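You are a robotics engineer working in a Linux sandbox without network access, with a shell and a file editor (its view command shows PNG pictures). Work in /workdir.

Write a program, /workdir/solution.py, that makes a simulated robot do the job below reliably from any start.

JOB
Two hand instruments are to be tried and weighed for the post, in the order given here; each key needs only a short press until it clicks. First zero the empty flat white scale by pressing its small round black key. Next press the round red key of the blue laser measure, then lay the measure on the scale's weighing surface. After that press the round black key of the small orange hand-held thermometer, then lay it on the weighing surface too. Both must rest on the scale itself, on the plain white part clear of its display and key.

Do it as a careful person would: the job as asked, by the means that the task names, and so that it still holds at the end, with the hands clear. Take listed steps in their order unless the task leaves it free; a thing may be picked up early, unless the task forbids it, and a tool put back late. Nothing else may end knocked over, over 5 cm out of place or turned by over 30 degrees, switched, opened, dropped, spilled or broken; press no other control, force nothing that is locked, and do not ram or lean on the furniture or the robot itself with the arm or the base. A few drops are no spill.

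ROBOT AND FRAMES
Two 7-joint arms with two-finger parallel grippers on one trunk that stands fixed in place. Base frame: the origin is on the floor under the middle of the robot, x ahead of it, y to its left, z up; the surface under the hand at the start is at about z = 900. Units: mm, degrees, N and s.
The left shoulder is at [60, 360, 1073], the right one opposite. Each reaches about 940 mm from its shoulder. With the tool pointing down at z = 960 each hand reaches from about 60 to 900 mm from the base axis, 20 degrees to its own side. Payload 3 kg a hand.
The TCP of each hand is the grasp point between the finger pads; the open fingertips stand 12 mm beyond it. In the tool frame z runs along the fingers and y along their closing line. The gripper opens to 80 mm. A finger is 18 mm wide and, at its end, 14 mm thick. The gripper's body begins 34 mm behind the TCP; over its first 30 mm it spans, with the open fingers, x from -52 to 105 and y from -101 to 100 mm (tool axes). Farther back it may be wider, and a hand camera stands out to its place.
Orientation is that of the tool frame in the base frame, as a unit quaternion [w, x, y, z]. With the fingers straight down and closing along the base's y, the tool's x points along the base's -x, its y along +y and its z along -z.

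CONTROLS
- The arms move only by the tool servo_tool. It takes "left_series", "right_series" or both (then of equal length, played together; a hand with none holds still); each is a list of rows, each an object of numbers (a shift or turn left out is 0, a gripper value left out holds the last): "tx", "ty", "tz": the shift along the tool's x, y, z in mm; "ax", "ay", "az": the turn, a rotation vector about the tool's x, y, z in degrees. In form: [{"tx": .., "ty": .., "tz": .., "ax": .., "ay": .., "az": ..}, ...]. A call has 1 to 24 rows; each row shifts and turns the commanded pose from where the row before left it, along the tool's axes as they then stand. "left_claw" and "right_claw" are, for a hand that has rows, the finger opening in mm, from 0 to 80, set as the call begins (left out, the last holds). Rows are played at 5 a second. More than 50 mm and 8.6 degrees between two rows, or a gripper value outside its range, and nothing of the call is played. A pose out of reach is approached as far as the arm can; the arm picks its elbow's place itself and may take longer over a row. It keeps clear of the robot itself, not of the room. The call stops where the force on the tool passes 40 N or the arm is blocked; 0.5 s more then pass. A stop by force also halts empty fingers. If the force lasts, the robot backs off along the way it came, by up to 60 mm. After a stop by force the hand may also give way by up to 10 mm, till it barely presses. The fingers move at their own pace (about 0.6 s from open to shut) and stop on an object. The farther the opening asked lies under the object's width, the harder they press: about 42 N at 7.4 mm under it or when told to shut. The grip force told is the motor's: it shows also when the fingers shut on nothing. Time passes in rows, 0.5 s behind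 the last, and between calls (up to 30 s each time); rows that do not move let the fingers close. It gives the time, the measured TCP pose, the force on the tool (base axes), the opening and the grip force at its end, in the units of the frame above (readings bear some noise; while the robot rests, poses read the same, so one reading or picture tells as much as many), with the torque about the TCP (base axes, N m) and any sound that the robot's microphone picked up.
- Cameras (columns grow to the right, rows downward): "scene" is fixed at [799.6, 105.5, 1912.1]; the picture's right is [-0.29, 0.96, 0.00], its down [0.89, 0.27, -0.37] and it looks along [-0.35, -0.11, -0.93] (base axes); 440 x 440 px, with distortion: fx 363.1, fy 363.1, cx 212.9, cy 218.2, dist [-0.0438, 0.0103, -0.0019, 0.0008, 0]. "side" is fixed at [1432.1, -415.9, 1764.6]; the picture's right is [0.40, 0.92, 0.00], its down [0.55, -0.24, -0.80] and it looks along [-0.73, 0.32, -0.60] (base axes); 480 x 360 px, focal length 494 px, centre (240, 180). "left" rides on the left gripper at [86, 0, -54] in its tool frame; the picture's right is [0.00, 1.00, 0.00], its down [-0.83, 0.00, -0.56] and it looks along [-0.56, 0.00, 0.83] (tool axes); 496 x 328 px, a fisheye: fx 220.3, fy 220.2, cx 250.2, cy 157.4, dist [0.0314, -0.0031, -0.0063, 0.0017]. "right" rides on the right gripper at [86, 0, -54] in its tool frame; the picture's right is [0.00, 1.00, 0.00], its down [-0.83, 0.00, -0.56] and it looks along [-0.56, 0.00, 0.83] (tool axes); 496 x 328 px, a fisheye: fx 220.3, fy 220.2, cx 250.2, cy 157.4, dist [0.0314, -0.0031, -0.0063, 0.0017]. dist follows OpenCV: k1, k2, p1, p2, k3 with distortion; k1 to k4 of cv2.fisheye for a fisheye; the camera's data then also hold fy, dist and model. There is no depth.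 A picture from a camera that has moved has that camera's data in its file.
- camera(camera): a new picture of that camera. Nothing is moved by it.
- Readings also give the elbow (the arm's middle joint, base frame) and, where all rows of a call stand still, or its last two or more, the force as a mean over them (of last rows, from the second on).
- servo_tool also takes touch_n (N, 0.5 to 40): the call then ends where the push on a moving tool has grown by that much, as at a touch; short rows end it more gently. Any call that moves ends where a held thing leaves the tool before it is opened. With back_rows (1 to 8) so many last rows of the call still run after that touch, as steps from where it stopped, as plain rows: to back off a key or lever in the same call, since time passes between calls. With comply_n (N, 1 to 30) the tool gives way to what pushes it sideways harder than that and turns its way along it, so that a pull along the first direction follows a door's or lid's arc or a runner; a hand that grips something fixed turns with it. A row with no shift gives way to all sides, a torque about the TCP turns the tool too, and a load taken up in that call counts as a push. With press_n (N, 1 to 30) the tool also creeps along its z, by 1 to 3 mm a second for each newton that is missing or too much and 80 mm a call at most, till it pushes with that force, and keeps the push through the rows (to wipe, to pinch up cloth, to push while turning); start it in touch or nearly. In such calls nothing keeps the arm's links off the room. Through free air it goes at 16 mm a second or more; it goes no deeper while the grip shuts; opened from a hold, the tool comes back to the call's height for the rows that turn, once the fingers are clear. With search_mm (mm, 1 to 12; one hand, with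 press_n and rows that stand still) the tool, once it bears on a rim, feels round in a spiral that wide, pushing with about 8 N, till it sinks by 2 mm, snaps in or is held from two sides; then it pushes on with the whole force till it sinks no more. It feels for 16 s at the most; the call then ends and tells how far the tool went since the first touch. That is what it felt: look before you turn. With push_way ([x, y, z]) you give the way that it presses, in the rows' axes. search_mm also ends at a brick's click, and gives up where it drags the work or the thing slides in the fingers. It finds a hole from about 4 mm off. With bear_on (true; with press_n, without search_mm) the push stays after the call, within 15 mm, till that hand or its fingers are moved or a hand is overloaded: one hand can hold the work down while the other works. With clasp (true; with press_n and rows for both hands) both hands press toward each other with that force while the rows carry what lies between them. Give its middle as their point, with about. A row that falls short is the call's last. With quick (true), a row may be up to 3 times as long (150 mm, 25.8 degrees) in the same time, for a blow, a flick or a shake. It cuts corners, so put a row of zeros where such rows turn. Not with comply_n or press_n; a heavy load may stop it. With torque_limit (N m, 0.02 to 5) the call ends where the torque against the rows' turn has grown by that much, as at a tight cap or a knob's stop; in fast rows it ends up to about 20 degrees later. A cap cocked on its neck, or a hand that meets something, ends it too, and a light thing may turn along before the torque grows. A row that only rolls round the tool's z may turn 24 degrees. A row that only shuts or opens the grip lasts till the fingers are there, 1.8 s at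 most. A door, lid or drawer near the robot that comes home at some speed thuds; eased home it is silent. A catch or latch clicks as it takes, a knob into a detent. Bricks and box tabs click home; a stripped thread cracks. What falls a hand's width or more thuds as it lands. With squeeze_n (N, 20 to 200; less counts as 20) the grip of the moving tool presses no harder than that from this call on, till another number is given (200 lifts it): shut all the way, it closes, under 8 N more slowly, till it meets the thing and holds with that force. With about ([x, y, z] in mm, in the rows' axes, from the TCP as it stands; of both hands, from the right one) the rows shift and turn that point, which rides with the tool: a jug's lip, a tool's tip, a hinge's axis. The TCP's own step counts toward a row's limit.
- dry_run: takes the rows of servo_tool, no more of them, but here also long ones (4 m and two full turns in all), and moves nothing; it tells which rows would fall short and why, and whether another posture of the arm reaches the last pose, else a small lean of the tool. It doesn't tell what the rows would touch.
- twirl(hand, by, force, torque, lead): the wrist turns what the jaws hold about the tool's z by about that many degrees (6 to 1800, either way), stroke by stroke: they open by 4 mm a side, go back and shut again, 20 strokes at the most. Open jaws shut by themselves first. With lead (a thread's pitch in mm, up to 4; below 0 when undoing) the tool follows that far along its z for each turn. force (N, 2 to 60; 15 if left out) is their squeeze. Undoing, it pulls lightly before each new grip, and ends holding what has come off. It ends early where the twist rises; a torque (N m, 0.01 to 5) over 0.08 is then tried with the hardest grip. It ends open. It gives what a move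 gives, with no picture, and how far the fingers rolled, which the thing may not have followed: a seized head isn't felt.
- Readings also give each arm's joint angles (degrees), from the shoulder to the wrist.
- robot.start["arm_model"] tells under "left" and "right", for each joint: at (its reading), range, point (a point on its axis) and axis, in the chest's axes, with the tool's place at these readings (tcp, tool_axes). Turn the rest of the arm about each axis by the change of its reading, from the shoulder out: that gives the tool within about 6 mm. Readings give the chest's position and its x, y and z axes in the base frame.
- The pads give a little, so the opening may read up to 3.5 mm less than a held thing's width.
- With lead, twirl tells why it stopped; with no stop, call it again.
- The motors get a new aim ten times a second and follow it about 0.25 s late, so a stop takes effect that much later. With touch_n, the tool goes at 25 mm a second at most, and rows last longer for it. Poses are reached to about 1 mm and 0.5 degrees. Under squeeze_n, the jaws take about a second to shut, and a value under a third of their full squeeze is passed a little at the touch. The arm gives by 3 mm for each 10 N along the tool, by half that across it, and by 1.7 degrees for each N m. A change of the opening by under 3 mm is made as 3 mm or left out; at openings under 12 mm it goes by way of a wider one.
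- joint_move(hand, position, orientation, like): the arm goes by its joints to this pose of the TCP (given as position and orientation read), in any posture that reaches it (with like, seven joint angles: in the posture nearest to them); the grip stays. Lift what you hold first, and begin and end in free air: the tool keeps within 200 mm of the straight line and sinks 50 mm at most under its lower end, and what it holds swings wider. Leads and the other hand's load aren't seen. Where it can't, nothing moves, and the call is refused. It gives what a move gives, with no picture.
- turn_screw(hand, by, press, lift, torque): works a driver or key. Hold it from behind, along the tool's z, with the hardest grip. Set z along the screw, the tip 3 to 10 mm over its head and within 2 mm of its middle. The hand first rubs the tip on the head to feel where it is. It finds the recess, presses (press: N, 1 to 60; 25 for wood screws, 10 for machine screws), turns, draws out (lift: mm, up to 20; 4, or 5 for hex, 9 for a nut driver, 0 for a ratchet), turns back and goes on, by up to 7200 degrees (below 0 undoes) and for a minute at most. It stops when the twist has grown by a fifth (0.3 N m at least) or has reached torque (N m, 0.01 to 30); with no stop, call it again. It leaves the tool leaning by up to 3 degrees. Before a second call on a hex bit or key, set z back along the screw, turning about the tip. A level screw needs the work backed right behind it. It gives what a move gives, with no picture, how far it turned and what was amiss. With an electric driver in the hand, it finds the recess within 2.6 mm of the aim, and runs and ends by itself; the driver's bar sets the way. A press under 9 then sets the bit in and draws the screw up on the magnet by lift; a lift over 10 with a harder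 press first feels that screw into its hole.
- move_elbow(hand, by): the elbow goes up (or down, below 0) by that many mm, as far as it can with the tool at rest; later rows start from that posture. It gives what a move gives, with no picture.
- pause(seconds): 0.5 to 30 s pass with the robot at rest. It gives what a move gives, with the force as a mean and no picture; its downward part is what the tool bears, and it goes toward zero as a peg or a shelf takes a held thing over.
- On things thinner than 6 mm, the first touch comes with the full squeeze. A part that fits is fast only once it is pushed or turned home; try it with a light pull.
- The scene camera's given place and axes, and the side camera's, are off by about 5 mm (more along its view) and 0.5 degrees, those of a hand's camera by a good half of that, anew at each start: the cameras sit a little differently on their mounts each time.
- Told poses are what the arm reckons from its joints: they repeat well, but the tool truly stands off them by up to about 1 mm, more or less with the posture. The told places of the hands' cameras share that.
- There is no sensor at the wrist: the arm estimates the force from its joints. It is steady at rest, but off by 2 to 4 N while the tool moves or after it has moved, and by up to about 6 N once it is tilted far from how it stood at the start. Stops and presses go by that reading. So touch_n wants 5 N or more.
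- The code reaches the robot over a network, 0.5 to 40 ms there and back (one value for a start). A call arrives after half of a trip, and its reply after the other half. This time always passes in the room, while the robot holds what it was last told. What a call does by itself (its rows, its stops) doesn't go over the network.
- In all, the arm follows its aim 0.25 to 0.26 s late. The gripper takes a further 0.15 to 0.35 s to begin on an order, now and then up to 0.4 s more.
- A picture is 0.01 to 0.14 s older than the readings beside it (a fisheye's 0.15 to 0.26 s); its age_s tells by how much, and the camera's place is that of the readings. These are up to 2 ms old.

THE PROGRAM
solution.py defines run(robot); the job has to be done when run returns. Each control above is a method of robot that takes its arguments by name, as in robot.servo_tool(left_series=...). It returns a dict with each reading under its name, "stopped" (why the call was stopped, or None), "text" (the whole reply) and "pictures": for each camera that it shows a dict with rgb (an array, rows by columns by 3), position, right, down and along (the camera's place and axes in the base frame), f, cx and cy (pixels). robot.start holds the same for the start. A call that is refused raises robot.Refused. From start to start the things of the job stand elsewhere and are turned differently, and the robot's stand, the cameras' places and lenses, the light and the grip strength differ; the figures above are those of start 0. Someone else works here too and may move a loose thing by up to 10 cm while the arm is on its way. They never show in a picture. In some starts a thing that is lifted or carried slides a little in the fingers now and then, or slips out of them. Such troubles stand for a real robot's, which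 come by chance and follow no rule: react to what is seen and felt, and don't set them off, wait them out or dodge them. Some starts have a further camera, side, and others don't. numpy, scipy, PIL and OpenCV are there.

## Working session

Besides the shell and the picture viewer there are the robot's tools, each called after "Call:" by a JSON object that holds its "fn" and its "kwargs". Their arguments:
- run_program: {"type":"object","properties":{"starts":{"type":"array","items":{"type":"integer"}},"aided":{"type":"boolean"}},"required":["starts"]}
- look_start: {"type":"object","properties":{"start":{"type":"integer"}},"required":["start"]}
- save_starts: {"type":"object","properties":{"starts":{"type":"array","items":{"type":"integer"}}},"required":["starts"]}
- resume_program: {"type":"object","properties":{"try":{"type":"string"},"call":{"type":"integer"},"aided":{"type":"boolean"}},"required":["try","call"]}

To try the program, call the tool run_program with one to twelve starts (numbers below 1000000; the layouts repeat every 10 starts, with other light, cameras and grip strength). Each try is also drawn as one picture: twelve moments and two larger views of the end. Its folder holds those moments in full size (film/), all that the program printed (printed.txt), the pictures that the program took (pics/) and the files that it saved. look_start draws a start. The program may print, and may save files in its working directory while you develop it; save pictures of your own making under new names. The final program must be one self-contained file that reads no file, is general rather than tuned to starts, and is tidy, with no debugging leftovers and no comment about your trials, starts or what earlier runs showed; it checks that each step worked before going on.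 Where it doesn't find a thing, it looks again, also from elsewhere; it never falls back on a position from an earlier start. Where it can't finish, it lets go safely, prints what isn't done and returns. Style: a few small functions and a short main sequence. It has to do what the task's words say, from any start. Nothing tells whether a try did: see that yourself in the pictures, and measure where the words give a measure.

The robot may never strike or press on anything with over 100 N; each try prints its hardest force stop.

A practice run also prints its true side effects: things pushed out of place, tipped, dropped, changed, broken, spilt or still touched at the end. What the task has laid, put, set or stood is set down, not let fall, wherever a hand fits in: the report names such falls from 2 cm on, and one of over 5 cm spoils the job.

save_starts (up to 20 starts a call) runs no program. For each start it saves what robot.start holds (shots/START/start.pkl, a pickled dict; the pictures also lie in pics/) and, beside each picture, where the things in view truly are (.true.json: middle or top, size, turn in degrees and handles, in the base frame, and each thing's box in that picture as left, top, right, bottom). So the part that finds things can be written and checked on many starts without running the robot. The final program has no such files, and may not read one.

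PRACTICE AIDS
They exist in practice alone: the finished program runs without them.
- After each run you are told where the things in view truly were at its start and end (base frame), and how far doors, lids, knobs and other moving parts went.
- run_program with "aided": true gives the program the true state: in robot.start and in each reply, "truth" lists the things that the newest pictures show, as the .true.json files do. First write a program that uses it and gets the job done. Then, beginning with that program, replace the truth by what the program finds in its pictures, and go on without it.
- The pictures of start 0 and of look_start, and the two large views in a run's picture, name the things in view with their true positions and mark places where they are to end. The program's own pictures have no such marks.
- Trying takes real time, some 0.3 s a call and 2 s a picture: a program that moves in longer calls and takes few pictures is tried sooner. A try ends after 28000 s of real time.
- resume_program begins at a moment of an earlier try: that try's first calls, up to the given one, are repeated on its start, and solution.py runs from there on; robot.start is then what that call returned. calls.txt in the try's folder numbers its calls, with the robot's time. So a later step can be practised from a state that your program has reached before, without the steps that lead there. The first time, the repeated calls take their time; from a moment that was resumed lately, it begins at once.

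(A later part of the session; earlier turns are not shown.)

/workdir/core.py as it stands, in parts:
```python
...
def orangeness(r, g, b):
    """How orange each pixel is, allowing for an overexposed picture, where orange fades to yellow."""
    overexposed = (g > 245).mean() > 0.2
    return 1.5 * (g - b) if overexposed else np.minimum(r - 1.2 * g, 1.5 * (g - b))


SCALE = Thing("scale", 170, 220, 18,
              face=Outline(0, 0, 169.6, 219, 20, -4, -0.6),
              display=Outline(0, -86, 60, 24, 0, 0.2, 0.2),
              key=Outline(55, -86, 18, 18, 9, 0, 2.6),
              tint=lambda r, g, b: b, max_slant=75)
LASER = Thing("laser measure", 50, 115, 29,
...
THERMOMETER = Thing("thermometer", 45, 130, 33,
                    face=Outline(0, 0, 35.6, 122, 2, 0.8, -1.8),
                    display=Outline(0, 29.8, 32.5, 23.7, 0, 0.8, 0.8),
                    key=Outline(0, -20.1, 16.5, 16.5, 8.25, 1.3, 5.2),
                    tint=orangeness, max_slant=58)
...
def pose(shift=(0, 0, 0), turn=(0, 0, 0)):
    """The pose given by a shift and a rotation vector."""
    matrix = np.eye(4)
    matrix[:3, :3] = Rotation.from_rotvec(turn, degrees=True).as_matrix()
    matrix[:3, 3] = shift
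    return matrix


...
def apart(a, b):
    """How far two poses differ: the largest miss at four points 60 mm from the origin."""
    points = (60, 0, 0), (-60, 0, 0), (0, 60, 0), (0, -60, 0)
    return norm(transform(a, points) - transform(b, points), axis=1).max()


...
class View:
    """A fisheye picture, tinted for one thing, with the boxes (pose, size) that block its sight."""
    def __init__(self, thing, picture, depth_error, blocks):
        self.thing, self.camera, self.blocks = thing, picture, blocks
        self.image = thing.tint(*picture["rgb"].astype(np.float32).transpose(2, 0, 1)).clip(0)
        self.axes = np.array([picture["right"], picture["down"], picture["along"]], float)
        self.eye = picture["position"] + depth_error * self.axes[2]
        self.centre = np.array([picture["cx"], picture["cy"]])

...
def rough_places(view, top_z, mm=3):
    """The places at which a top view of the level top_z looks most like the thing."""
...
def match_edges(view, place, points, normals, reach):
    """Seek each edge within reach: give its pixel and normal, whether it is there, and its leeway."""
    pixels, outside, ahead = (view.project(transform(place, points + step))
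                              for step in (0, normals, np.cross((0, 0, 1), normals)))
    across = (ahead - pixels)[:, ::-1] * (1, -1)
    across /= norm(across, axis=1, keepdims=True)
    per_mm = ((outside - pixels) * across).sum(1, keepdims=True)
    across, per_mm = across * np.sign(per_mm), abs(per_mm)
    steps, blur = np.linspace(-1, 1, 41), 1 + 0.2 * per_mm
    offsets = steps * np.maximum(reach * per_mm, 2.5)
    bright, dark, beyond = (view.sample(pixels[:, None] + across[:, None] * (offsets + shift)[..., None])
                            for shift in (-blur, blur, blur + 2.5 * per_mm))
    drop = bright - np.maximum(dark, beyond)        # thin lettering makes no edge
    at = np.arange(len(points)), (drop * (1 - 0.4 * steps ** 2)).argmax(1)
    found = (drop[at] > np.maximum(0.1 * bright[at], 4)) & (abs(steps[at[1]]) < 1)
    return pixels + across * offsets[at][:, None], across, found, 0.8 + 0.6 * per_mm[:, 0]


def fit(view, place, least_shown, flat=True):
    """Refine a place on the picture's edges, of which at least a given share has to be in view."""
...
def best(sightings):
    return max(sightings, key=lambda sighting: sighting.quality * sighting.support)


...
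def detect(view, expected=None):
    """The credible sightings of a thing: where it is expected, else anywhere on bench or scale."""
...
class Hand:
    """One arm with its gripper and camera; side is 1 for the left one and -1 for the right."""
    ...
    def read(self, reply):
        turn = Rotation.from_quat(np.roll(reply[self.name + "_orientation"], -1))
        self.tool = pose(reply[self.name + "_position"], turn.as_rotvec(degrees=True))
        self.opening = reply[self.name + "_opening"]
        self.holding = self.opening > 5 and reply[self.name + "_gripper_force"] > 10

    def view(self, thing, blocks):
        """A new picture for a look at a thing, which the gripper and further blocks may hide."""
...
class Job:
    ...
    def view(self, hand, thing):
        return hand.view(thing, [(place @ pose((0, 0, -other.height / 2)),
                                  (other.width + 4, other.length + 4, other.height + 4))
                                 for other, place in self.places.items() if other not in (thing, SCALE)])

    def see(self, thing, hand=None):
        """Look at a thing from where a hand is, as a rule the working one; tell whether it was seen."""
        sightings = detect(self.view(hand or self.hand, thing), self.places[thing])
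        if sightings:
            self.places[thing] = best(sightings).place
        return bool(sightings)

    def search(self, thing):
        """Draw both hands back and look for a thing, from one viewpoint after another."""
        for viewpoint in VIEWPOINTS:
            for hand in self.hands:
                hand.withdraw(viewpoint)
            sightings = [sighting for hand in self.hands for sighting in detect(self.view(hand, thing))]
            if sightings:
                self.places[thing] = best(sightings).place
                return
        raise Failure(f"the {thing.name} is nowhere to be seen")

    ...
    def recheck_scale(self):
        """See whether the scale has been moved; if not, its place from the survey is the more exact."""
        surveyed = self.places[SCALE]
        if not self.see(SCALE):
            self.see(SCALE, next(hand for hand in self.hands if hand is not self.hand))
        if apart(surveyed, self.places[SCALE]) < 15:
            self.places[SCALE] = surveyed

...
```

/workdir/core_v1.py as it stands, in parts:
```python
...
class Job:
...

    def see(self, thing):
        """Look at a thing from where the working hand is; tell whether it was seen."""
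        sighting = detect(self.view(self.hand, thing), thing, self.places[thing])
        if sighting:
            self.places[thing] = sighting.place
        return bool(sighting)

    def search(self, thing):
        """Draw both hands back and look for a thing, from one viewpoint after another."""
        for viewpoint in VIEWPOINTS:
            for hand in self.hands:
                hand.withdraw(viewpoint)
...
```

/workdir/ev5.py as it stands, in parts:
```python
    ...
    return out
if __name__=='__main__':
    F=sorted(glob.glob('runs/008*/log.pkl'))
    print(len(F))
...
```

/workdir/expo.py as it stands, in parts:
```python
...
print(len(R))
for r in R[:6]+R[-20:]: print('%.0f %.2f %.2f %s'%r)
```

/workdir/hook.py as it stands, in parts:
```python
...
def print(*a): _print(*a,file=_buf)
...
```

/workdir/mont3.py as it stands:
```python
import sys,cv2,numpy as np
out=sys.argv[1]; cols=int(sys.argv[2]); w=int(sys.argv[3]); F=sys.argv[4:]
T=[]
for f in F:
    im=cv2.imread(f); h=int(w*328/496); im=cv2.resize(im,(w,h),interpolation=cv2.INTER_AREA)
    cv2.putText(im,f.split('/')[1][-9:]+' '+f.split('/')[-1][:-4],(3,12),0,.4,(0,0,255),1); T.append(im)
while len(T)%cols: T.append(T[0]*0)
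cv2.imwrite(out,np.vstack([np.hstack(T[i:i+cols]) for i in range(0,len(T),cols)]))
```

```bash
cd /workdir && python - <<'E'
import pickle,numpy as np
R=pickle.load(open('ev5.pkl','rb'))
for r in R:
    if r[2]=='scale' and r[4] and r[5] in (1,1.25): print(r[0],r[1],r[3],r[5],'%.2f'%r[6],r[7] and round(r[7],2))
E
cat shots/7106/pics/000_left.true.json | head -c 900; python mont3.py v/m.png 3 496 shots/7106/pics/000_left.png shots/7106/pics/000_right.png shots/7119/pics/000_left.png shots/7119/pics/000_right.png shots/7117/pics/000_right.png shots/7043/pics/000_right.png runs/008_start104/pics/00[3-6]_*.png runs/013_start2099/pics/00[3-5]_left.png
```

```text
008_start100 2.2 left 1 0.00 0.95
008_start100 2.2 left 1.25 0.04 0.95
008_start100 2.2 right 1 0.00 1.0
008_start100 2.2 right 1.25 0.07 0.99
008_start101 2.1 left 1 0.02 0.97
008_start101 2.1 left 1.25 0.23 None
008_start101 2.1 right 1 0.04 0.8
008_start101 2.1 right 1.25 0.29 None
008_start103 2.5 left 1 0.00 0.98
008_start103 2.5 left 1.25 0.02 0.99
008_start103 2.5 right 1 0.00 0.99
008_start103 2.5 right 1.25 0.03 0.99
008_start103 96.3 right 1 0.00 0.87
008_start103 96.3 right 1.25 0.00 0.87
008_start105 2.7 left 1 0.00 0.98
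008_start105 2.7 left 1.25 0.19 0.87
008_start105 2.7 right 1 0.03 None
008_start105 2.7 right 1.25 0.28 None
008_start106 1.9 left 1 0.00 0.98
008_start106 1.9 left 1.25 0.04 0.98
008_start106 1.9 right 1 0.00 0.98
008_start106 1.9 right 1.25 0.07 None
008_start106 100.5 right 1 0.03 0.9
008_start106 100.5 right 1.25 0.14 None
008_start107 3.1 left 1 0.00 0.98
008_start107 3.1 left 1.25 0.04 0.98
008_start107 3.1 right 1 0.04 None
008_start107 3.1 right 1.25 0.25 None
008_start108 2.3 left 1 0.00 0.96
008_start108 2.3 left 1.25 0.10 0.83
008_start108 2.3 right 1 0.00 0.96
008_start108 2.3 right 1.25 0.17 None
008_start109 2.5 left 1 0.00 0.99
008_start109 2.5 left 1.25 0.15 0.94
008_start109 2.5 right 1 0.04 0.99
008_start109 2.5 right 1.25 0.27 None
{"time_s": 0.0, "things": [{"name": "grout scale tare button", "centre": [574.0, -5.0, 919.0], "handles": [[574.0, -5.0, 921.0]], "moves": "slides", "axis": [0.0, 0.0, -1.0], "now": -0.0, "shut_open": [0.0, 2.0], "box": [71, 88, 80, 99]}, {"name": "laser measure key", "centre": [748.0, -274.0, 932.0], "handles": [[748.0, -274.0, 934.0]], "moves": "slides", "axis": [0.0, 0.0, -1.0], "now": -0.0, "shut_open": [0.0, 3.0], "box": [28, 168, 33, 173]}, {"name": "laser measure", "centre": [736.0, -272.0, 914.0], "size": [50.0, 115.0, 29.0], "yaw": 82.0, "tilt": 0, "foot_top_z": [900.0, 929.0], "box": [19, 141, 47, 183]}, {"name": "grout scale pan", "top": [678.0, 50.0, 918.0], "size": [146.0, 140.0], "yaw": -90.0}, {"name": "thermometer key", "centre": [739.0, 262.0, 936.0], "handles": [[739.0, 262.0, 938.0]], "moves": "slides", "axis": [0.0, 0.0, -1.0], "now": -0.0, "shut_open": [0.0, 3.0], "b
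```

View /workdir/v/m.png

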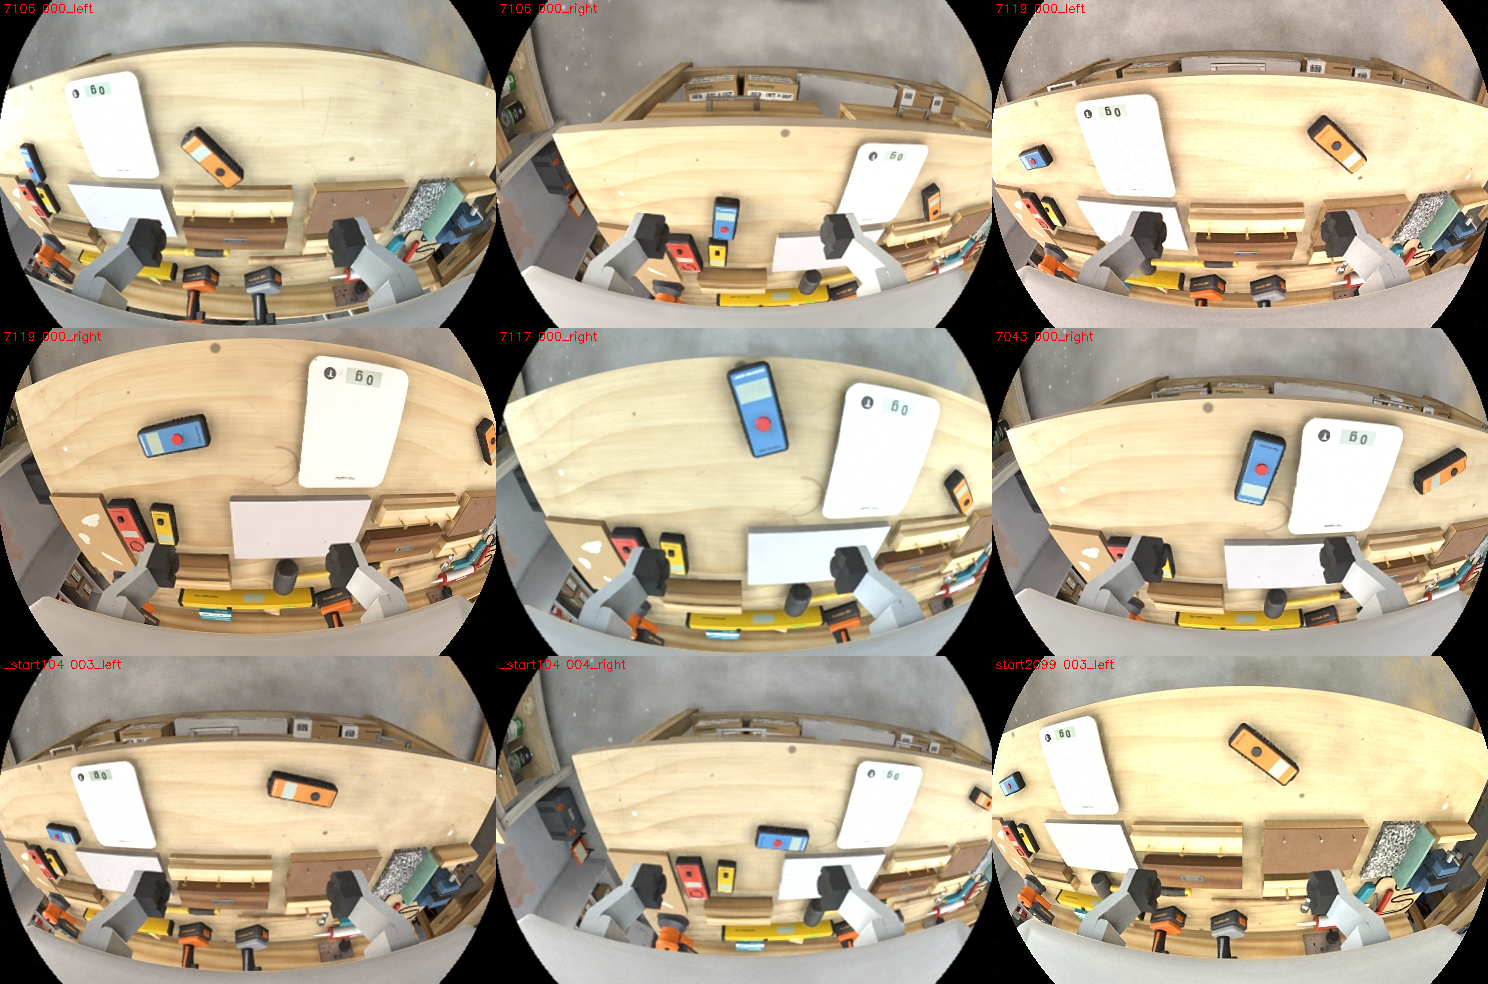

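```bash
cd /workdir && cat > ev6.py <<'E'
import pickle,glob,sys,json,numpy as np,cv2,types
cv2.setNumThreads(1)
from multiprocessing import Pool
import core as c
src=open('core.py').read()
V={}
for cap in (99,14,9,6):
    m=types.ModuleType('m'); exec(src.replace('np.maximum(0.1 * bright[at], 4)',f'(0.1*bright[at]).clip(4,{cap})'),m.__dict__); V[cap]=m
def cases():
    for f in sorted(glob.glob('runs/008*/log.pkl')):
        for name,hand,pic,de,blocks,exp,T,tool,op,now in pickle.load(open(f,'rb')):
            if name=='scale' and pic['position'][2]>1200 and 'grout scale' in T:
                for g in (1,1.15,1.3): yield f[5:-8]+hand,pic,blocks,T['grout scale'],g
    for s,h in [(7139,'right'),(7069,'left'),(7087,'left'),(7119,'right'),(7107,'right'),(7009,'left'),(7067,'left'),(7106,'left'),(7106,'right'),(7126,'left'),(7084,'left'),(7043,'right'),(7117,'right'),(7119,'left'),(12,'left'),(12,'right'),(7016,'right'),(3655,'left')]:
        st=pickle.load(open(f'shots/{s}/start.pkl','rb'))
        T={t['name']:t for t in json.load(open(f'shots/{s}/pics/000_{h}.true.json'))['things']}
        R=types.SimpleNamespace(start=st,camera=lambda camera:st)
        v=c.Hand(R,h,1).view(c.SCALE,[])
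        yield f'{s}{h}',v.camera,v.blocks,T['grout scale'],1
def one(a):
    tag,pic,blocks,t,g=a
    G=c.pose((*t['centre'][:2],918),(0,0,t['yaw']))
    p=dict(pic); p['rgb']=((pic['rgb']*float(g)).clip(0,255)+np.random.normal(0,2*(g!=1),pic['rgb'].shape)).clip(0,255).astype(np.uint8)
    v=c.View(c.SCALE,p,0,blocks); Rg=c.rough_places(v,918); o=[]
    for cap,m in V.items():
        F=[m.fit(v,r,.55) for r in Rg]
        good=[f for f in F if c.apart(f.place,G)<25]; bad=[f for f in F if c.apart(f.place,G)>=25]
        o.append((max([f.quality for f in good]+[0]),max([f.quality for f in bad]+[0])))
    return tag,g,o
if __name__=='__main__':
    R=Pool(2).map(one,list(cases()),1)
    for tag,g,o in R:
        if o[0][0]<.9: print(tag,g,' | '.join('%.2f %.2f'%x for x in o))
    A=np.array([r[2] for r in R]); print(len(A),'found',(A[:,:,0]>=.72).sum(0),'worst false',A[:,:,1].max(0))
E
time OMP_NUM_THREADS=1 python ev6.py
```

```text
008_start101left 1.3 0.67 0.37 | 0.69 0.37 | 0.73 0.39 | 0.83 0.40
008_start101right 1 0.80 0.36 | 0.95 0.36 | 0.96 0.36 | 0.96 0.42
008_start101right 1.15 0.65 0.36 | 0.64 0.36 | 0.64 0.41 | 0.64 0.43
008_start101right 1.3 0.58 0.31 | 0.64 0.36 | 0.64 0.39 | 0.64 0.47
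008_start103right 1 0.87 0.24 | 0.87 0.24 | 0.87 0.26 | 0.87 0.30
008_start103right 1.15 0.88 0.25 | 0.88 0.24 | 0.88 0.27 | 0.88 0.42
008_start103right 1.3 0.84 0.24 | 0.84 0.24 | 0.84 0.29 | 0.84 0.42
008_start105left 1.3 0.67 0.40 | 0.90 0.42 | 0.95 0.42 | 0.95 0.45
008_start105right 1 0.70 0.36 | 0.97 0.37 | 0.97 0.37 | 0.97 0.40
008_start105right 1.15 0.65 0.36 | 0.65 0.36 | 0.65 0.36 | 0.65 0.36
008_start105right 1.3 0.59 0.35 | 0.64 0.42 | 0.63 0.41 | 0.63 0.44
008_start106right 1.3 0.65 0.36 | 0.65 0.36 | 0.66 0.36 | 0.69 0.36
008_start106right 1.3 0.62 0.24 | 0.68 0.26 | 0.70 0.32 | 0.68 0.44
008_start107right 1 0.70 0.36 | 0.90 0.36 | 0.92 0.36 | 0.92 0.36
008_start107right 1.15 0.64 0.37 | 0.64 0.40 | 0.64 0.40 | 0.64 0.43
008_start107right 1.3 0.61 0.36 | 0.62 0.36 | 0.62 0.36 | 0.62 0.45
008_start108left 1.3 0.68 0.36 | 0.84 0.36 | 0.85 0.36 | 0.86 0.36
008_start108right 1.3 0.66 0.36 | 0.67 0.36 | 0.71 0.36 | 0.73 0.45
008_start109left 1.3 0.86 0.36 | 0.93 0.36 | 0.95 0.36 | 0.95 0.36
008_start109right 1.15 0.78 0.36 | 0.89 0.36 | 0.89 0.38 | 0.90 0.45
008_start109right 1.3 0.63 0.36 | 0.64 0.36 | 0.64 0.36 | 0.64 0.38
7107right 1 0.72 0.36 | 0.94 0.36 | 0.94 0.36 | 0.94 0.37
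7106left 1 0.67 0.47 | 0.95 0.52 | 0.96 0.53 | 0.96 0.53
7106right 1 0.64 0.39 | 0.83 0.41 | 0.92 0.41 | 0.92 0.45
7043right 1 0.69 0.36 | 0.98 0.36 | 0.98 0.38 | 0.98 0.38
7117right 1 0.65 0.36 | 0.65 0.36 | 0.65 0.36 | 0.65 0.36
7119left 1 0.80 0.36 | 0.92 0.36 | 0.95 0.45 | 0.95 0.47
12right 1 0.74 0.38 | 0.95 0.39 | 0.95 0.41 | 0.95 0.48
3655left 1 0.50 0.24 | 0.55 0.27 | 0.55 0.27 | 0.55 0.27
72 found [51 59 60 61] worst false [0.56779661 0.57758621 0.62608696 0.63478261]
real	1m0.736s
user	1m54.458s
sys	0m0.733s
```

```bash
cd /workdir && sed -i 's/tint=lambda r, g, b: b, max_slant=75)/tint=lambda r, g, b: np.minimum(r, b), max_slant=75)/' core.py && sed -i 's/for cap in (99,14,9,6)/for cap in (99,14,12,9)/' ev6.py && time OMP_NUM_THREADS=1 python ev6.py; python - <<'E'
import cv2
im=cv2.imread('/workdir/shots/7117/pics/000_right.png')
print(im[68:88:3,385:420:4,::-1].reshape(7,-1))
E
```

```text
008_start101left 1.3 0.67 0.38 | 0.70 0.37 | 0.70 0.36 | 0.79 0.38
008_start101right 1.15 0.65 0.36 | 0.69 0.36 | 0.68 0.36 | 0.69 0.36
008_start101right 1.3 0.58 0.31 | 0.64 0.36 | 0.64 0.36 | 0.64 0.41
008_start103right 1 0.87 0.24 | 0.87 0.24 | 0.87 0.25 | 0.87 0.26
008_start103right 1.15 0.87 0.24 | 0.87 0.24 | 0.87 0.26 | 0.87 0.29
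008_start103right 1.3 0.86 0.25 | 0.86 0.25 | 0.86 0.25 | 0.86 0.30
008_start105left 1.3 0.67 0.40 | 0.92 0.40 | 0.93 0.40 | 0.95 0.44
008_start105right 1 0.70 0.36 | 0.97 0.37 | 0.97 0.37 | 0.97 0.37
008_start105right 1.15 0.65 0.36 | 0.64 0.36 | 0.64 0.36 | 0.64 0.36
008_start105right 1.3 0.59 0.35 | 0.63 0.43 | 0.64 0.42 | 0.64 0.43
008_start106right 1.3 0.65 0.36 | 0.65 0.36 | 0.66 0.36 | 0.70 0.41
008_start106right 1.3 0.67 0.24 | 0.71 0.27 | 0.71 0.27 | 0.73 0.30
008_start107right 1 0.70 0.36 | 0.90 0.36 | 0.92 0.36 | 0.92 0.36
008_start107right 1.15 0.64 0.39 | 0.64 0.42 | 0.64 0.42 | 0.64 0.45
008_start107right 1.3 0.60 0.36 | 0.62 0.36 | 0.62 0.36 | 0.62 0.36
008_start108left 1.3 0.67 0.36 | 0.83 0.36 | 0.84 0.37 | 0.84 0.41
008_start108right 1.3 0.66 0.36 | 0.67 0.36 | 0.68 0.36 | 0.70 0.36
008_start109left 1.3 0.83 0.36 | 0.94 0.36 | 0.94 0.36 | 0.94 0.36
008_start109right 1.15 0.77 0.36 | 0.89 0.36 | 0.89 0.36 | 0.89 0.37
008_start109right 1.3 0.62 0.36 | 0.64 0.36 | 0.64 0.36 | 0.64 0.40
7107right 1 0.81 0.36 | 0.97 0.36 | 0.97 0.36 | 0.98 0.36
7106right 1 0.64 0.39 | 0.83 0.41 | 0.88 0.41 | 0.92 0.41
7043right 1 0.74 0.36 | 0.98 0.36 | 0.98 0.37 | 0.98 0.38
7117right 1 0.65 0.36 | 0.82 0.36 | 0.89 0.36 | 0.94 0.36
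7119left 1 0.80 0.36 | 0.93 0.36 | 0.92 0.39 | 0.95 0.44
12right 1 0.74 0.38 | 0.95 0.39 | 0.95 0.38 | 0.95 0.41
3655left 1 0.50 0.24 | 0.55 0.27 | 0.54 0.27 | 0.55 0.27
72 found [54 60 60 62] worst false [0.56779661 0.57758621 0.62608696 0.62608696]
[[255 255 255 252 254 255 255 255 255 255 255 255 255 255 255 255 255 255
  255 255 255 254 255 254 255 255 255]
 [254 255 254 241 254 255 236 252 252 239 255 254 242 255 253 251 255 255
  253 255 255 255 255 255 255 255 255]
 [253 253 254 236 254 255 238 255 255 158 177 173 178 200 195 237 255 254
  236 252 252 242 253 254 250 255 255]
 [254 255 255 234 255 255 236 255 255 143 162 159 147 168 165 235 255 254
  154 175 172 237 255 255 238 254 254]
 [252 255 255 232 253 254 234 255 255 179 199 195 159 179 176 220 243 239
  217 239 234 238 255 255 242 255 255]
 [253 255 255 235 255 254 239 255 255 223 245 241 237 255 255 191 211 207
  178 200 196 238 255 255 239 251 252]
 [255 255 255 254 255 255 253 255 255 246 254 255 244 255 255 221 240 237
  178 199 194 238 254 254 248 255 254]]
real	0m56.281s
user	1m45.081s
sys	0m0.670s
```

```bash
cd /workdir && sed -i 's/np.maximum(0.1 \* bright\[at\], 4)/(0.1 * bright[at]).clip(4, 12)/' core.py && cat > ev7.py <<'E'
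import pickle,glob,sys,json,numpy as np,cv2,types
cv2.setNumThreads(1)
from multiprocessing import Pool
import core as c
TA=c.THERMOMETER._replace(tint=lambda r,g,b:np.minimum(r-1.2*g,1.5*(g-b))); TB=c.THERMOMETER._replace(tint=lambda r,g,b:1.5*(g-b))
def one(f):
    out=[]
    for name,hand,pic,de,blocks,exp,T,tool,op,now in pickle.load(open(f,'rb')):
        if name!='thermometer' or hand!='left' or 'infrared thermometer' not in T or 5<op<55: continue
        t=T['infrared thermometer']; G=c.pose((*t['centre'][:2],t['centre'][2]+16.5),(0,0,t['yaw']))
        for g in (1,1.2,1.35,1.5,1.7,2):
            p=dict(pic); p['rgb']=((pic['rgb']*float(g)).clip(0,255)+np.random.normal(0,2*(g!=1),pic['rgb'].shape)).clip(0,255).astype(np.uint8)
            out.append((pic['position'][2]>1200,(p['rgb'][...,1]>245).mean(),*[c.fit(c.View(th,p,de,blocks),G,.25).quality for th in (TA,TB)],g))
    return out
if __name__=='__main__':
    A=np.array(sum(Pool(2).map(one,sorted(glob.glob('runs/00[89]*/log.pkl')+glob.glob('runs/010*/log.pkl')),1),[]))
    for far in (1,0):
        for lo,hi in zip([0,.05,.1,.2,.3,.35,.4,.45,.5,.6],[.05,.1,.2,.3,.35,.4,.45,.5,.6,1]):
            B=A[(A[:,0]==far)&(A[:,1]>=lo)&(A[:,1]<hi)]
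            if len(B): print(far,lo,hi,len(B),'orange ok %.2f yellow ok %.2f'%((B[:,2]>.8).mean(),(B[:,3]>.8).mean()))
E
time OMP_NUM_THREADS=1 python ev7.py
```

```text
1 0 0.05 32 orange ok 1.00 yellow ok 1.00
1 0.05 0.1 8 orange ok 1.00 yellow ok 1.00
1 0.1 0.2 9 orange ok 0.89 yellow ok 1.00
1 0.2 0.3 13 orange ok 0.31 yellow ok 1.00
1 0.3 0.35 11 orange ok 0.27 yellow ok 1.00
1 0.35 0.4 9 orange ok 0.00 yellow ok 1.00
1 0.4 0.45 4 orange ok 0.00 yellow ok 1.00
1 0.45 0.5 9 orange ok 0.00 yellow ok 1.00
1 0.5 0.6 10 orange ok 0.00 yellow ok 1.00
1 0.6 1 15 orange ok 0.00 yellow ok 0.73
0 0 0.05 180 orange ok 0.87 yellow ok 0.88
0 0.05 0.1 50 orange ok 0.88 yellow ok 0.88
0 0.1 0.2 82 orange ok 0.82 yellow ok 0.83
0 0.2 0.3 72 orange ok 0.85 yellow ok 0.86
0 0.3 0.35 49 orange ok 0.82 yellow ok 0.90
0 0.35 0.4 35 orange ok 0.66 yellow ok 0.94
0 0.4 0.45 29 orange ok 0.48 yellow ok 0.79
0 0.45 0.5 47 orange ok 0.38 yellow ok 0.87
0 0.5 0.6 78 orange ok 0.44 yellow ok 0.86
0 0.6 1 116 orange ok 0.16 yellow ok 0.88
real	0m30.622s
user	0m52.544s
sys	0m2.289s
```

```bash
cd /workdir && python - <<'E'
s=open('core.py').read()
s=s.replace("overexposed = (g > 245).mean() > 0.2","overexposed = (g > 245).mean() > 0.15")
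old=s[s.index("    def see(self, thing, hand=None):"):s.index("    def search(self, thing):")]
new='''    def see(self, thing):
        """Tell whether the working hand sees a thing; for the scale, the other hand may stand in."""
        helpers = [hand for hand in self.hands if thing is SCALE and hand is not self.hand]
        for hand in self.hand, *helpers:
            sightings = detect(self.view(hand, thing), self.places[thing])
            if sightings:
                self.places[thing] = best(sightings).place
                return True
        return False

'''
s=s.replace(old,new)
s=s.replace('''        if not self.see(SCALE):
            self.see(SCALE, next(hand for hand in self.hands if hand is not self.hand))
        if apart(surveyed, self.places[SCALE]) < 15:
''','''        if self.see(SCALE) and apart(surveyed, self.places[SCALE]) < 15:
''')
open('core.py','w').write(s)
E
diff core_v4.py core.py; cat > dazzle.py <<'E'


# ---- practice only: overexpose one hand's camera
_hview=Hand.view
def hview(self,thing,blocks):
    v=_hview(self,thing,blocks)
    if self.name==DAZZLED:
        if not hasattr(self,'gain'): self.gain=290/self.robot.start['pictures'][self.name]['rgb'][:,100:400].mean()
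        p=dict(v.camera); p['rgb']=((p['rgb']*self.gain).clip(0,255)+np.random.normal(0,2,p['rgb'].shape)).clip(0,255).astype(np.uint8)
        v=View(thing,p,self.depth_error,v.blocks)
    return v
Hand.view=hview
E
cat core.py hook.py > solution.py
```

```text
21a22,28
> 
> def orangeness(r, g, b):
>     """How orange each pixel is, allowing for an overexposed picture, where orange fades to yellow."""
>     overexposed = (g > 245).mean() > 0.15
>     return 1.5 * (g - b) if overexposed else np.minimum(r - 1.2 * g, 1.5 * (g - b))
> 
> 
26c33
<               tint=lambda r, g, b: b, max_slant=75)
---
>               tint=lambda r, g, b: np.minimum(r, b), max_slant=75)
36c43
<                     tint=lambda r, g, b: np.minimum(r - 1.2 * g, 1.5 * (g - b)), max_slant=58)
---
>                     tint=orangeness, max_slant=58)
196c203
<     found = (drop[at] > np.maximum(0.1 * bright[at], 4)) & (abs(steps[at[1]]) < 1)
---
>     found = (drop[at] > (0.1 * bright[at]).clip(4, 12)) & (abs(steps[at[1]]) < 1)
349,354c356,364
<     def see(self, thing, hand=None):
<         """Look at a thing from where a hand is, as a rule the working one; tell whether it was seen."""
<         sightings = detect(self.view(hand or self.hand, thing), self.places[thing])
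<         if sightings:
<             self.places[thing] = best(sightings).place
<         return bool(sightings)
---
>     def see(self, thing):
>         """Tell whether the working hand sees a thing; for the scale, the other hand may stand in."""
>         helpers = [hand for hand in self.hands if thing is SCALE and hand is not self.hand]
>         for hand in self.hand, *helpers:
>             sightings = detect(self.view(hand, thing), self.places[thing])
>             if sightings:
>                 self.places[thing] = best(sightings).place
>                 return True
>         return False
430,432c440
<         if not self.see(SCALE):
<             self.see(SCALE, next(hand for hand in self.hands if hand is not self.hand))
<         if apart(surveyed, self.places[SCALE]) < 15:
---
>         if self.see(SCALE) and apart(surveyed, self.places[SCALE]) < 15:
```

Call:
{"fn": "run_program", "kwargs": {"starts": [3655,7106], "aided": true}}

```text
start 3655: the program ran to its end; ended at 128 s after 95 calls; force stops 0; side effects: none; picture: runs/025_start3655/film.png
truly, at the start (base frame, mm): grout scale tare button middle [574.0, -55.0, 919.0], slid to -0.0 (shut 0.0, open 2.0); laser measure key middle [606.0, -274.0, 932.0], slid to -0.0 (shut 0.0, open 3.0); laser measure middle [602.0, -262.0, 914.0], turned 17.0 degrees; grout scale pan top [678.0, 0.0, 918.0], turned -90.0 degrees; thermometer key middle [626.0, 348.0, 936.0], slid to -0.0 (shut 0.0, open 3.0); infrared thermometer middle [623.0, 328.0, 916.0], turned 170.0 degrees; grout scale middle [660.0, 0.0, 909.0], turned -90.0 degrees; second batten screw middle [835.0, 230.0, 956.0], slid to 0.0 (shut 0.0, open 29.0); first batten screw middle [835.0, 310.0, 956.0],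 slid to 0.0 (shut 0.0, open 29.0); third batten screw middle [835.0, 150.0, 956.0], slid to 0.0 (shut 0.0, open 29.0); fixing batten middle [835.0, 230.0, 920.0], turned -90.0 degrees; moisture meter switch middle [842.0, -347.0, 932.0], slid to 0.0 (shut 0.0, open 12.0); marked side panel middle [885.0, -65.0, 909.0], turned -90.0 degrees; moisture meter middle [877.0, -351.0, 913.0], turned -96.0 degrees; pipe detector switch middle [835.0, -438.0, 938.0], slid to 0.0 (shut 0.0, open 12.0)
truly, at the end (base frame, mm): grout scale tare button middle [574.0, -55.0, 919.0], slid to -0.0 (shut 0.0, open 2.0); laser measure key middle [719.0, -13.0, 950.0], slid to -0.0 (shut 0.0, open 3.0); laser measure middle [720.0, -1.0, 932.0], turned -1.0 degrees; grout scale pan top [678.0, 0.0, 918.0], turned -90.0 degrees; thermometer key middle [639.0, 19.0, 954.0], slid to -0.0 (shut 0.0, open 3.0); infrared thermometer middle [639.0, -1.0, 934.0], turned -180.0 degrees; second batten screw middle [835.0, 230.0, 956.0], slid to 0.0 (shut 0.0, open 29.0); moisture meter switch middle [842.0, -347.0, 932.0], slid to 0.0 (shut 0.0, open 12.0); third batten screw middle [835.0, 150.0, 956.0], slid to 0.0 (shut 0.0, open 29.0); fixing batten middle [835.0, 230.0, 920.0], turned -90.0 degrees; pipe detector switch middle [835.0, -438.0, 938.0], slid to 0.0 (shut 0.0, open 12.0); moisture meter middle [877.0, -351.0, 913.0], turned -96.0 degrees; grout scale middle [660.0, 0.0, 909.0], turned -90.0 degrees
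truly, parts that move: grout scale tare button slides from 0 (shut) to 2 (open) mm: -0 at the start, -0 to -0 on the way, -0 at the end; laser measure key slides from 0 (shut) to 3 (open) mm: -0 at the start, -0 to -0 on the way, -0 at the end; thermometer key slides from 0 (shut) to 3 (open) mm: -0 at the start, -0 to -0 on the way, -0 at the end; second batten screw slides from 0 (shut) to 29 (open) mm: 0 at the start, 0 to 0 on the way, 0 at the end; first batten screw slides from 0 (shut) to 29 (open) mm: 0 at the start, 0 to 0 on the way, 0 at the end; third batten screw slides from 0 (shut) to 29 (open) mm: 0 at the start, 0 to 0 on the way, 0 at the end; moisture meter switch slides from 0 (shut) to 12 (open) mm: 0 at the start, 0 to 0 on the way, 0 at the end; pipe detector switch slides from 0 (shut) to 12 (open) mm: 0 at the start, 0 to 0 on the way, 0 at the end
picks 2 Done: the scale is zeroed, and both instruments are tried and rest on it.

start 7106: the program ran to its end; ended at 143 s after 111 calls; force stops 0; side effects: none; picture: runs/025_start7106/film.png
truly, at the start (base frame, mm): grout scale tare button middle [574.0, -5.0, 919.0], slid to -0.0 (shut 0.0, open 2.0); laser measure key middle [748.0, -274.0, 932.0], slid to -0.0 (shut 0.0, open 3.0); laser measure middle [736.0, -272.0, 914.0], turned 82.0 degrees; grout scale pan top [678.0, 50.0, 918.0], turned -90.0 degrees; thermometer key middle [739.0, 262.0, 936.0], slid to -0.0 (shut 0.0, open 3.0); infrared thermometer middle [723.0, 250.0, 916.0], turned 128.0 degrees; second batten screw middle [835.0, 280.0, 956.0], slid to 0.0 (shut 0.0, open 29.0); first batten screw middle [835.0, 360.0, 956.0], slid to 0.0 (shut 0.0, open 29.0); third batten screw middle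 [835.0, 200.0, 956.0], slid to 0.0 (shut 0.0, open 29.0); fixing batten middle [835.0, 280.0, 920.0], turned -90.0 degrees; grout scale middle [660.0, 50.0, 909.0], turned -90.0 degrees; moisture meter switch middle [842.0, -297.0, 932.0], slid to 0.0 (shut 0.0, open 12.0)
truly, at the end (base frame, mm): grout scale tare button middle [574.0, -5.0, 919.0], slid to -0.0 (shut 0.0, open 2.0); laser measure key middle [642.0, 61.0, 950.0], slid to -0.0 (shut 0.0, open 3.0); laser measure middle [642.0, 49.0, 932.0], turned 180.0 degrees; grout scale pan top [678.0, 50.0, 918.0], turned -90.0 degrees; thermometer key middle [717.0, 70.0, 954.0], slid to -0.0 (shut 0.0, open 3.0); infrared thermometer middle [717.0, 50.0, 934.0], turned 179.0 degrees; second batten screw middle [835.0, 280.0, 956.0], slid to 0.0 (shut 0.0, open 29.0); first batten screw middle [835.0, 360.0, 956.0], slid to 0.0 (shut 0.0, open 29.0); third batten screw middle [835.0, 200.0, 956.0], slid to 0.0 (shut 0.0, open 29.0); moisture meter switch middle [842.0, -297.0, 932.0], slid to 0.0 (shut 0.0, open 12.0); pipe detector switch middle [835.0, -387.0, 938.0], slid to 0.0 (shut 0.0, open 12.0); grout scale middle [660.0, 50.0, 909.0], turned -90.0 degrees; fixing batten middle [835.0, 280.0, 920.0], turned -90.0 degrees; moisture meter middle [877.0, -301.0, 913.0], turned -96.0 degrees; pipe detector middle [880.0, -385.0, 916.0], turned -87.0 degrees
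truly, parts that move: grout scale tare button slides from 0 (shut) to 2 (open) mm: -0 at the start, -0 to -0 on the way, -0 at the end; laser measure key slides from 0 (shut) to 3 (open) mm: -0 at the start, -0 to -0 on the way, -0 at the end; thermometer key slides from 0 (shut) to 3 (open) mm: -0 at the start, -0 to -0 on the way, -0 at the end; second batten screw slides from 0 (shut) to 29 (open) mm: 0 at the start, 0 to 0 on the way, 0 at the end; first batten screw slides from 0 (shut) to 29 (open) mm: 0 at the start, 0 to 0 on the way, 0 at the end; third batten screw slides from 0 (shut) to 29 (open) mm: 0 at the start, 0 to 0 on the way, 0 at the end; moisture meter switch slides from 0 (shut) to 12 (open) mm: 0 at the start, 0 to 0 on the way, 0 at the end; pipe detector switch slides from 0 (shut) to 12 (open) mm: 0 at the start, 0 to 0 on the way, 0 at the end
picks 3 Done: the scale is zeroed, and both instruments are tried and rest on it.
```

```bash
cd /workdir && cut -c1-170 runs/025_start3655/out.txt; echo; cut -c1-170 runs/025_start7106/out.txt
```

```text
  4.2 scale  [ 473.  299. 1273.] None 
  4.2 scale  [ 473. -302. 1275.] 0.99 err [-0.9 -2.5  1.3] [0.  0.  0.1] true [660.0, 0.0, 909.0] -90.0 0
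  9.9 scale  [ 487.  -59. 1018.] 0.99 err [-0.7 -1.6  0.9] [0. 0. 0.] true [660.0, 0.0, 909.0] -90.0 0
14.8 right [573.6 -56.7 951. ] 0.0 ['a touch in row 13; it went on from row 23', 'heard: click']
  18.8 laser  [ 473.  299. 1273.] None 
  18.8 laser  [ 473. -299. 1274.] 1.00 err [-2.1 -2.9  4.6] [0.  0.  0.4] true [602.0, -262.0, 914.0] 17.0 0
  29.1 laser  [ 629. -359. 1035.] 1.00 err [-2.1 12.8  1.7] [0.  0.  0.2] true [619.0, -320.0, 914.0] 17.0 0
  35.1 laser  [ 646. -403. 1031.] 1.00 err [ 1.3 -0.5  1.2] [0.  0.  0.1] true [629.0, -351.0, 914.0] 17.0 0
  41.1 laser  [ 659. -446. 1031.] 1.00 err [ 1.4 -0.7  1.8] [0.  0.  0.1] true [629.0, -351.0, 914.0] 17.0 0
46.4 right [ 633.7 -363.2  962.6] 0.0 ['a touch in row 14; it went on from row 23', 'heard: click']
  49.8 scale  [ 659.  -88. 1142.] 0.98 err [ 4.  -0.   1.3] [ 0.   0.  -0.3] true [660.0, 0.0, 909.0] -90.0 0
pick laser measure
  53.2 laser  [ 656. -434. 1015.] 0.88 err [ 1.5  0.8 -0.9] [0.  0.  0.1] true [629.0, -351.0, 914.0] 17.0 0
  58.5 laser held [ 655. -433.  972.] 1.00 err [ 0.8  1.1 -0.2] [ 0.   0.  -0.1] true [630.0, -351.0, 915.0] 17.0 0
  59.5 laser held [ 655. -433. 1005.] 1.00 err [ 0.4  1.  -0.5] [ 0.   0.  -0.1] true [630.0, -351.0, 947.0] 17.0 0
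  62.2 laser held [ 717. -236. 1006.] 1.00 err [ 1.1  0.1 -0.5] [0.  0.  0.1] true [717.0, -150.0, 948.0] 0.0 0
  64.4 scale  [ 718.  -86. 1007.] 0.98 err [1.4 0.2 0.5] [0.  0.  0.2] true [660.0, 0.0, 909.0] -90.0 0
  64.4 laser held [ 718.  -86. 1006.] 1.00 err [ 0.9  0.3 -0.3] [0.  0.  0.6] true [719.0, 0.0, 948.0] -1.0 0
68.5 right [719.7  -1.1 937.4] 49.9 ['stopped in row 14 (right hand): the force on the tool changed by as much as was asked; the']
  72.7 scale  [ 664.  -86. 1140.] 0.95 err [ 1.3 -1.1 -3.3] [0. 0. 0.] true [660.0, 0.0, 909.0] -90.0 0
  72.7 laser  [ 664.  -86. 1141.] 1.00 err [ 1.7 -0.9 -2.3] [0.  0.  0.5] true [720.0, -1.0, 932.0] -1.0 0
  76.4 therm  [ 472.  299. 1273.] 1.00 err [ 0.4 -4.9 -8.5] [0.  0.  0.3] true [623.0, 328.0, 916.0] 170.0 0
  76.4 therm  [ 475. -300. 1273.] None 
  86.0 therm  [ 641.  426. 1024.] 1.00 err [ -3.   -2.7 -10. ] [0.  0.  0.5] true [623.0, 328.0, 916.0] 170.0 0
  86.7 therm  [ 636.  429. 1024.] 1.00 err [-4.1 -2.8 -8.9] [0.  0.  0.2] true [623.0, 328.0, 916.0] 170.0 0
90.5 left [622.2 345.4 967. ] 0.0 ['a touch in row 7; it went on from row 23', 'heard: click']
  93.8 scale  [ 661.   89. 1146.] 0.56 err [-2.1  0.7 -0.8] [ 0.  0. -0.] true [660.0, 0.0, 909.0] -90.0 0
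pick thermometer
  97.9 therm  [ 635.  414. 1017.] 0.99 err [-2.6  1.  -4.1] [0.  0.  0.5] true [623.0, 328.0, 916.0] 170.0 0
  98.7 therm  [ 635.  418. 1022.] 0.99 err [-2.4  2.3 -2.3] [0.  0.  0.5] true [623.0, 328.0, 916.0] 170.0 0
  103.8 therm held [634. 419. 980.] 1.00 err [-2.9  2.2 -2.2] [0.  0.  0.2] true [620.0, 328.0, 917.0] 171.0 0
  104.7 therm held [ 638.  419. 1013.] 1.00 err [-3.   1.6 -2.1] [0.  0.  0.5] true [623.0, 329.0, 950.0] 170.0 0
  107.3 therm held [ 639.  241. 1013.] 1.00 err [-3.3  1.8 -2.3] [ 0.   0.  -0.2] true [639.0, 149.0, 949.0] 180.0 0
  109.4 scale  [ 639.   90. 1014.] 0.79 err [-3.1 -0.4 -1.6] [0.  0.  0.1] true [660.0, 0.0, 909.0] -90.0 0
  109.4 therm held [ 639.   90. 1014.] 1.00 err [-3.7  1.5 -2.3] [ 0.   0.  -0.3] true [639.0, -1.0, 951.0] 180.0 0
114.2 left [639.3  -0.  938. ] 45.1 ['stopped in row 14 (left hand): the force on the tool changed by as much as was asked; the ']
  118.1 scale  [ 657.   91. 1147.] 0.63 err [-3.2  2.9  1.2] [0.  0.  0.1] true [660.0, 0.0, 909.0] -90.0 0
  118.1 therm  [ 657.   90. 1147.] 0.88 err [-3.6  0.6 -3.7] [0.  0.  0.2] true [639.0, -1.0, 934.0] -180.0 0
  119.9 scale  [ 656.   93. 1150.] 0.62 err [-3.3  2.4 -1. ] [0.  0.  0.3] true [660.0, 0.0, 909.0] -90.0 0
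  119.9 laser  [ 656.   93. 1150.] 1.00 err [-4.1  2.4 -0.6] [0.  0.  0.6] true [720.0, -1.0, 932.0] -1.0 0
  121.7 scale  [ 656.   93. 1147.] 0.60 err [-3.2  2.  -1.1] [0. 0. 0.] true [660.0, 0.0, 909.0] -90.0 0
  121.7 therm  [ 656.   93. 1147.] 0.88 err [-3.4  0.8 -3.2] [0. 0. 0.] true [639.0, -1.0, 934.0] -180.0 0
Done: the scale is zeroed, and both instruments are tried and rest on it.

  2.6 scale  [ 473.  301. 1273.] 0.98 err [-4.4 -3.   6.1] [0.  0.  0.1] true [660.0, 50.0, 909.0] -90.0 0
  2.6 scale  [ 474. -300. 1274.] 0.96 err [-0.8 -0.9 -4.4] [ 0.   0.  -0.1] true [660.0, 50.0, 909.0] -90.0 0
  8.4 scale  [ 484.   -9. 1023.] 0.99 err [ 0.3 -1.  -3.5] [ 0.  0. -0.] true [660.0, 50.0, 909.0] -90.0 0
  9.2 scale  [ 487.   -6. 1013.] 1.00 err [ 0.4 -1.4 -3. ] [0.  0.  0.1] true [660.0, 50.0, 909.0] -90.0 0
13.8 right [574.1  -6.8 950.7] 0.0 ['a touch in row 11; it went on from row 23', 'heard: click']
  18.0 laser  [ 473.  301. 1273.] None 
  18.0 laser  [ 471. -298. 1277.] 1.00 err [-3.3 -1.5  1.3] [ 0.  0. -0.] true [736.0, -272.0, 914.0] 82.0 0
  26.5 laser  [ 657. -263. 1033.] 1.00 err [10.  -6.5 -2.3] [0. 0. 0.] true [725.0, -267.0, 914.0] 82.0 0
  27.4 laser  [ 659. -263. 1031.] 1.00 err [-2.2 -1.5  0.1] [0. 0. 1.] true [663.0, -237.0, 914.0] 81.0 0
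  33.4 laser  [ 586. -229. 1035.] 1.00 err [-1.7 -0.7 -0.5] [0.  0.  0.5] true [663.0, -237.0, 914.0] 81.0 0
38.3 right [ 673.  -239.8  963.1] 0.0 ['a touch in row 12; it went on from row 23', 'heard: click']
  42.5 scale  [ 660.  -40. 1144.] 0.98 err [ 1.6 -1.9  0.6] [0.  0.  0.2] true [660.0, 50.0, 909.0] -90.0 0
pick laser measure
  46.9 laser  [ 573. -225. 1018.] 1.00 err [-2.  -0.8  0.8] [0.  0.  0.6] true [663.0, -237.0, 914.0] 81.0 0
  52.1 laser held [ 572. -225.  977.] 1.00 err [-1.9 -1.4  0.6] [ 0.   0.  -0.1] true [663.0, -238.0, 915.0] 82.0 0
  53.1 laser held [ 573. -223. 1010.] 1.00 err [-1.3 -1.   0. ] [0.  0.  0.2] true [663.0, -237.0, 947.0] 81.0 0
56.3 right [ 640.4 -102.3  951.1] 40.1 ['stopped in row 13 (right hand): the held thing left the tool; the commanded pose is now th']
The laser measure has slipped from the fingers.
  60.6 scale  [ 661.  -40. 1147.] 0.98 err [ 2.2 -1.8  0.1] [0.  0.  0.1] true [660.0, 50.0, 909.0] -90.0 0
  60.6 laser  [ 661.  -40. 1147.] None 
The laser measure is not in its slot yet.
pick laser measure
  66.0 laser  [ 641. -191. 1051.] 1.00 err [ 0.  -1.6 -1. ] [ 0.   0.  -0.2] true [646.0, -120.0, 914.0] 159.0 0
  73.2 laser  [ 613. -205. 1018.] 1.00 err [-0.1 -1.7  1.5] [ 0.   0.  -0.1] true [646.0, -120.0, 914.0] 159.0 0
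  78.3 laser held [ 614. -205.  979.] 1.00 err [ 0.  -1.   0.4] [0.  0.  0.1] true [647.0, -121.0, 915.0] 159.0 0
  79.3 laser held [ 613. -205. 1011.] 1.00 err [ 0.9 -1.1  0.5] [0.  0.  0.1] true [645.0, -121.0, 947.0] 159.0 0
  80.5 laser held [ 641. -191. 1010.] 1.00 err [ 0.5 -1.4 -0.3] [0.  0.  0.6] true [642.0, -100.0, 946.0] 179.0 0
  82.8 scale  [ 641.  -41. 1010.] 1.00 err [0.7 0.1 0.8] [0.  0.  0.2] true [660.0, 50.0, 909.0] -90.0 0
  82.8 laser held [ 641.  -41. 1010.] 1.00 err [ 0.9 -1.2 -0.2] [0.  0.  0.4] true [640.0, 50.0, 946.0] -180.0 0
86.6 right [641.9  47.4 938.5] 49.9 ['stopped in row 12 (right hand): the force on the tool changed by as much as was asked; the']
  90.6 scale  [ 662.  -40. 1146.] 0.97 err [ 0.6 -3.   2.5] [0.  0.  0.1] true [660.0, 50.0, 909.0] -90.0 0
  90.6 laser  [ 662.  -40. 1146.] 1.00 err [ 1.2 -2.6 -0.3] [0.  0.  0.1] true [642.0, 49.0, 932.0] 180.0 0
  94.4 therm  [ 473.  301. 1273.] 0.80 err [-1.5 -3.   0.3] [0. 0. 0.] true [723.0, 250.0, 916.0] 128.0 0
  94.4 therm  [ 471. -300. 1279.] None 
  102.7 therm  [ 669.  208. 1033.] 1.00 err [-1.1 -2.7  2.1] [0.  0.  0.2] true [723.0, 250.0, 916.0] 128.0 0
108.0 left [737.8 259.4 966.9] 0.0 ['a touch in row 15; it went on from row 23', 'heard: click']
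  113.1 scale  [ 660.  134. 1143.] 0.97 err [-3.5  3.6  1.5] [ 0.   0.  -0.1] true [660.0, 50.0, 909.0] -90.0 0
pick thermometer
  116.2 therm  [ 788.  301. 1019.] 0.92 err [-0.1  4.   2. ] [0.  0.  0.5] true [723.0, 250.0, 916.0] 128.0 0
  117.1 therm  [ 789.  307. 1019.] 0.92 err [0.3 4.1 1.7] [0.  0.  0.4] true [723.0, 250.0, 916.0] 128.0 0
  122.4 therm held [789. 308. 976.] 0.92 err [0.9 3.9 1.1] [ 0.   0.  -0.1] true [721.0, 252.0, 917.0] 129.0 0
  123.4 therm held [ 791.  306. 1008.] 0.92 err [1.1 4.  1.4] [0.  0.  0.8] true [722.0, 250.0, 949.0] 128.0 0
  125.5 therm held [ 719.  289. 1008.] 0.92 err [-0.7  4.1  1.1] [0.  0.  0.2] true [717.0, 200.0, 949.0] 179.0 0
  127.8 scale  [ 718.  138. 1008.] 0.98 err [-2.   2.4  2.4] [0.  0.  0.1] true [660.0, 50.0, 909.0] -90.0 0
  127.8 therm held [ 718.  138. 1008.] 0.97 err [-2.   3.3  2.2] [0.  0.  0.1] true [718.0, 50.0, 949.0] 180.0 0
131.7 left [716.6  52.8 942.4] 45.1 ['stopped in row 13 (left hand): the force on the tool changed by as much as was asked; the ']
  135.7 scale  [ 656.  139. 1141.] 0.97 err [-4.9  4.8  1.2] [0.  0.  0.3] true [660.0, 50.0, 909.0] -90.0 0
  135.7 therm  [ 656.  139. 1142.] 0.88 err [-3.2  4.3 -1.8] [0.  0.  0.5] true [717.0, 50.0, 934.0] 179.0 0
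  136.6 scale  [ 655.  141. 1140.] 0.96 err [-3.1  2.9  2.3] [0.  0.  0.1] true [660.0, 50.0, 909.0] -90.0 0
  136.6 laser  [ 655.  141. 1140.] 1.00 err [-2.8  4.   3.4] [0.  0.  0.1] true [642.0, 49.0, 932.0] 180.0 0
  137.5 scale  [ 656.  139. 1142.] 0.98 err [-2.9  3.6  2. ] [0.  0.  0.1] true [660.0, 50.0, 909.0] -90.0 0
  137.5 therm  [ 656.  139. 1142.] 0.88 err [-3.1  3.6  1.3] [0.  0.  0.6] true [717.0, 50.0, 934.0] 179.0 0
Done: the scale is zeroed, and both instruments are tried and rest on it.
```

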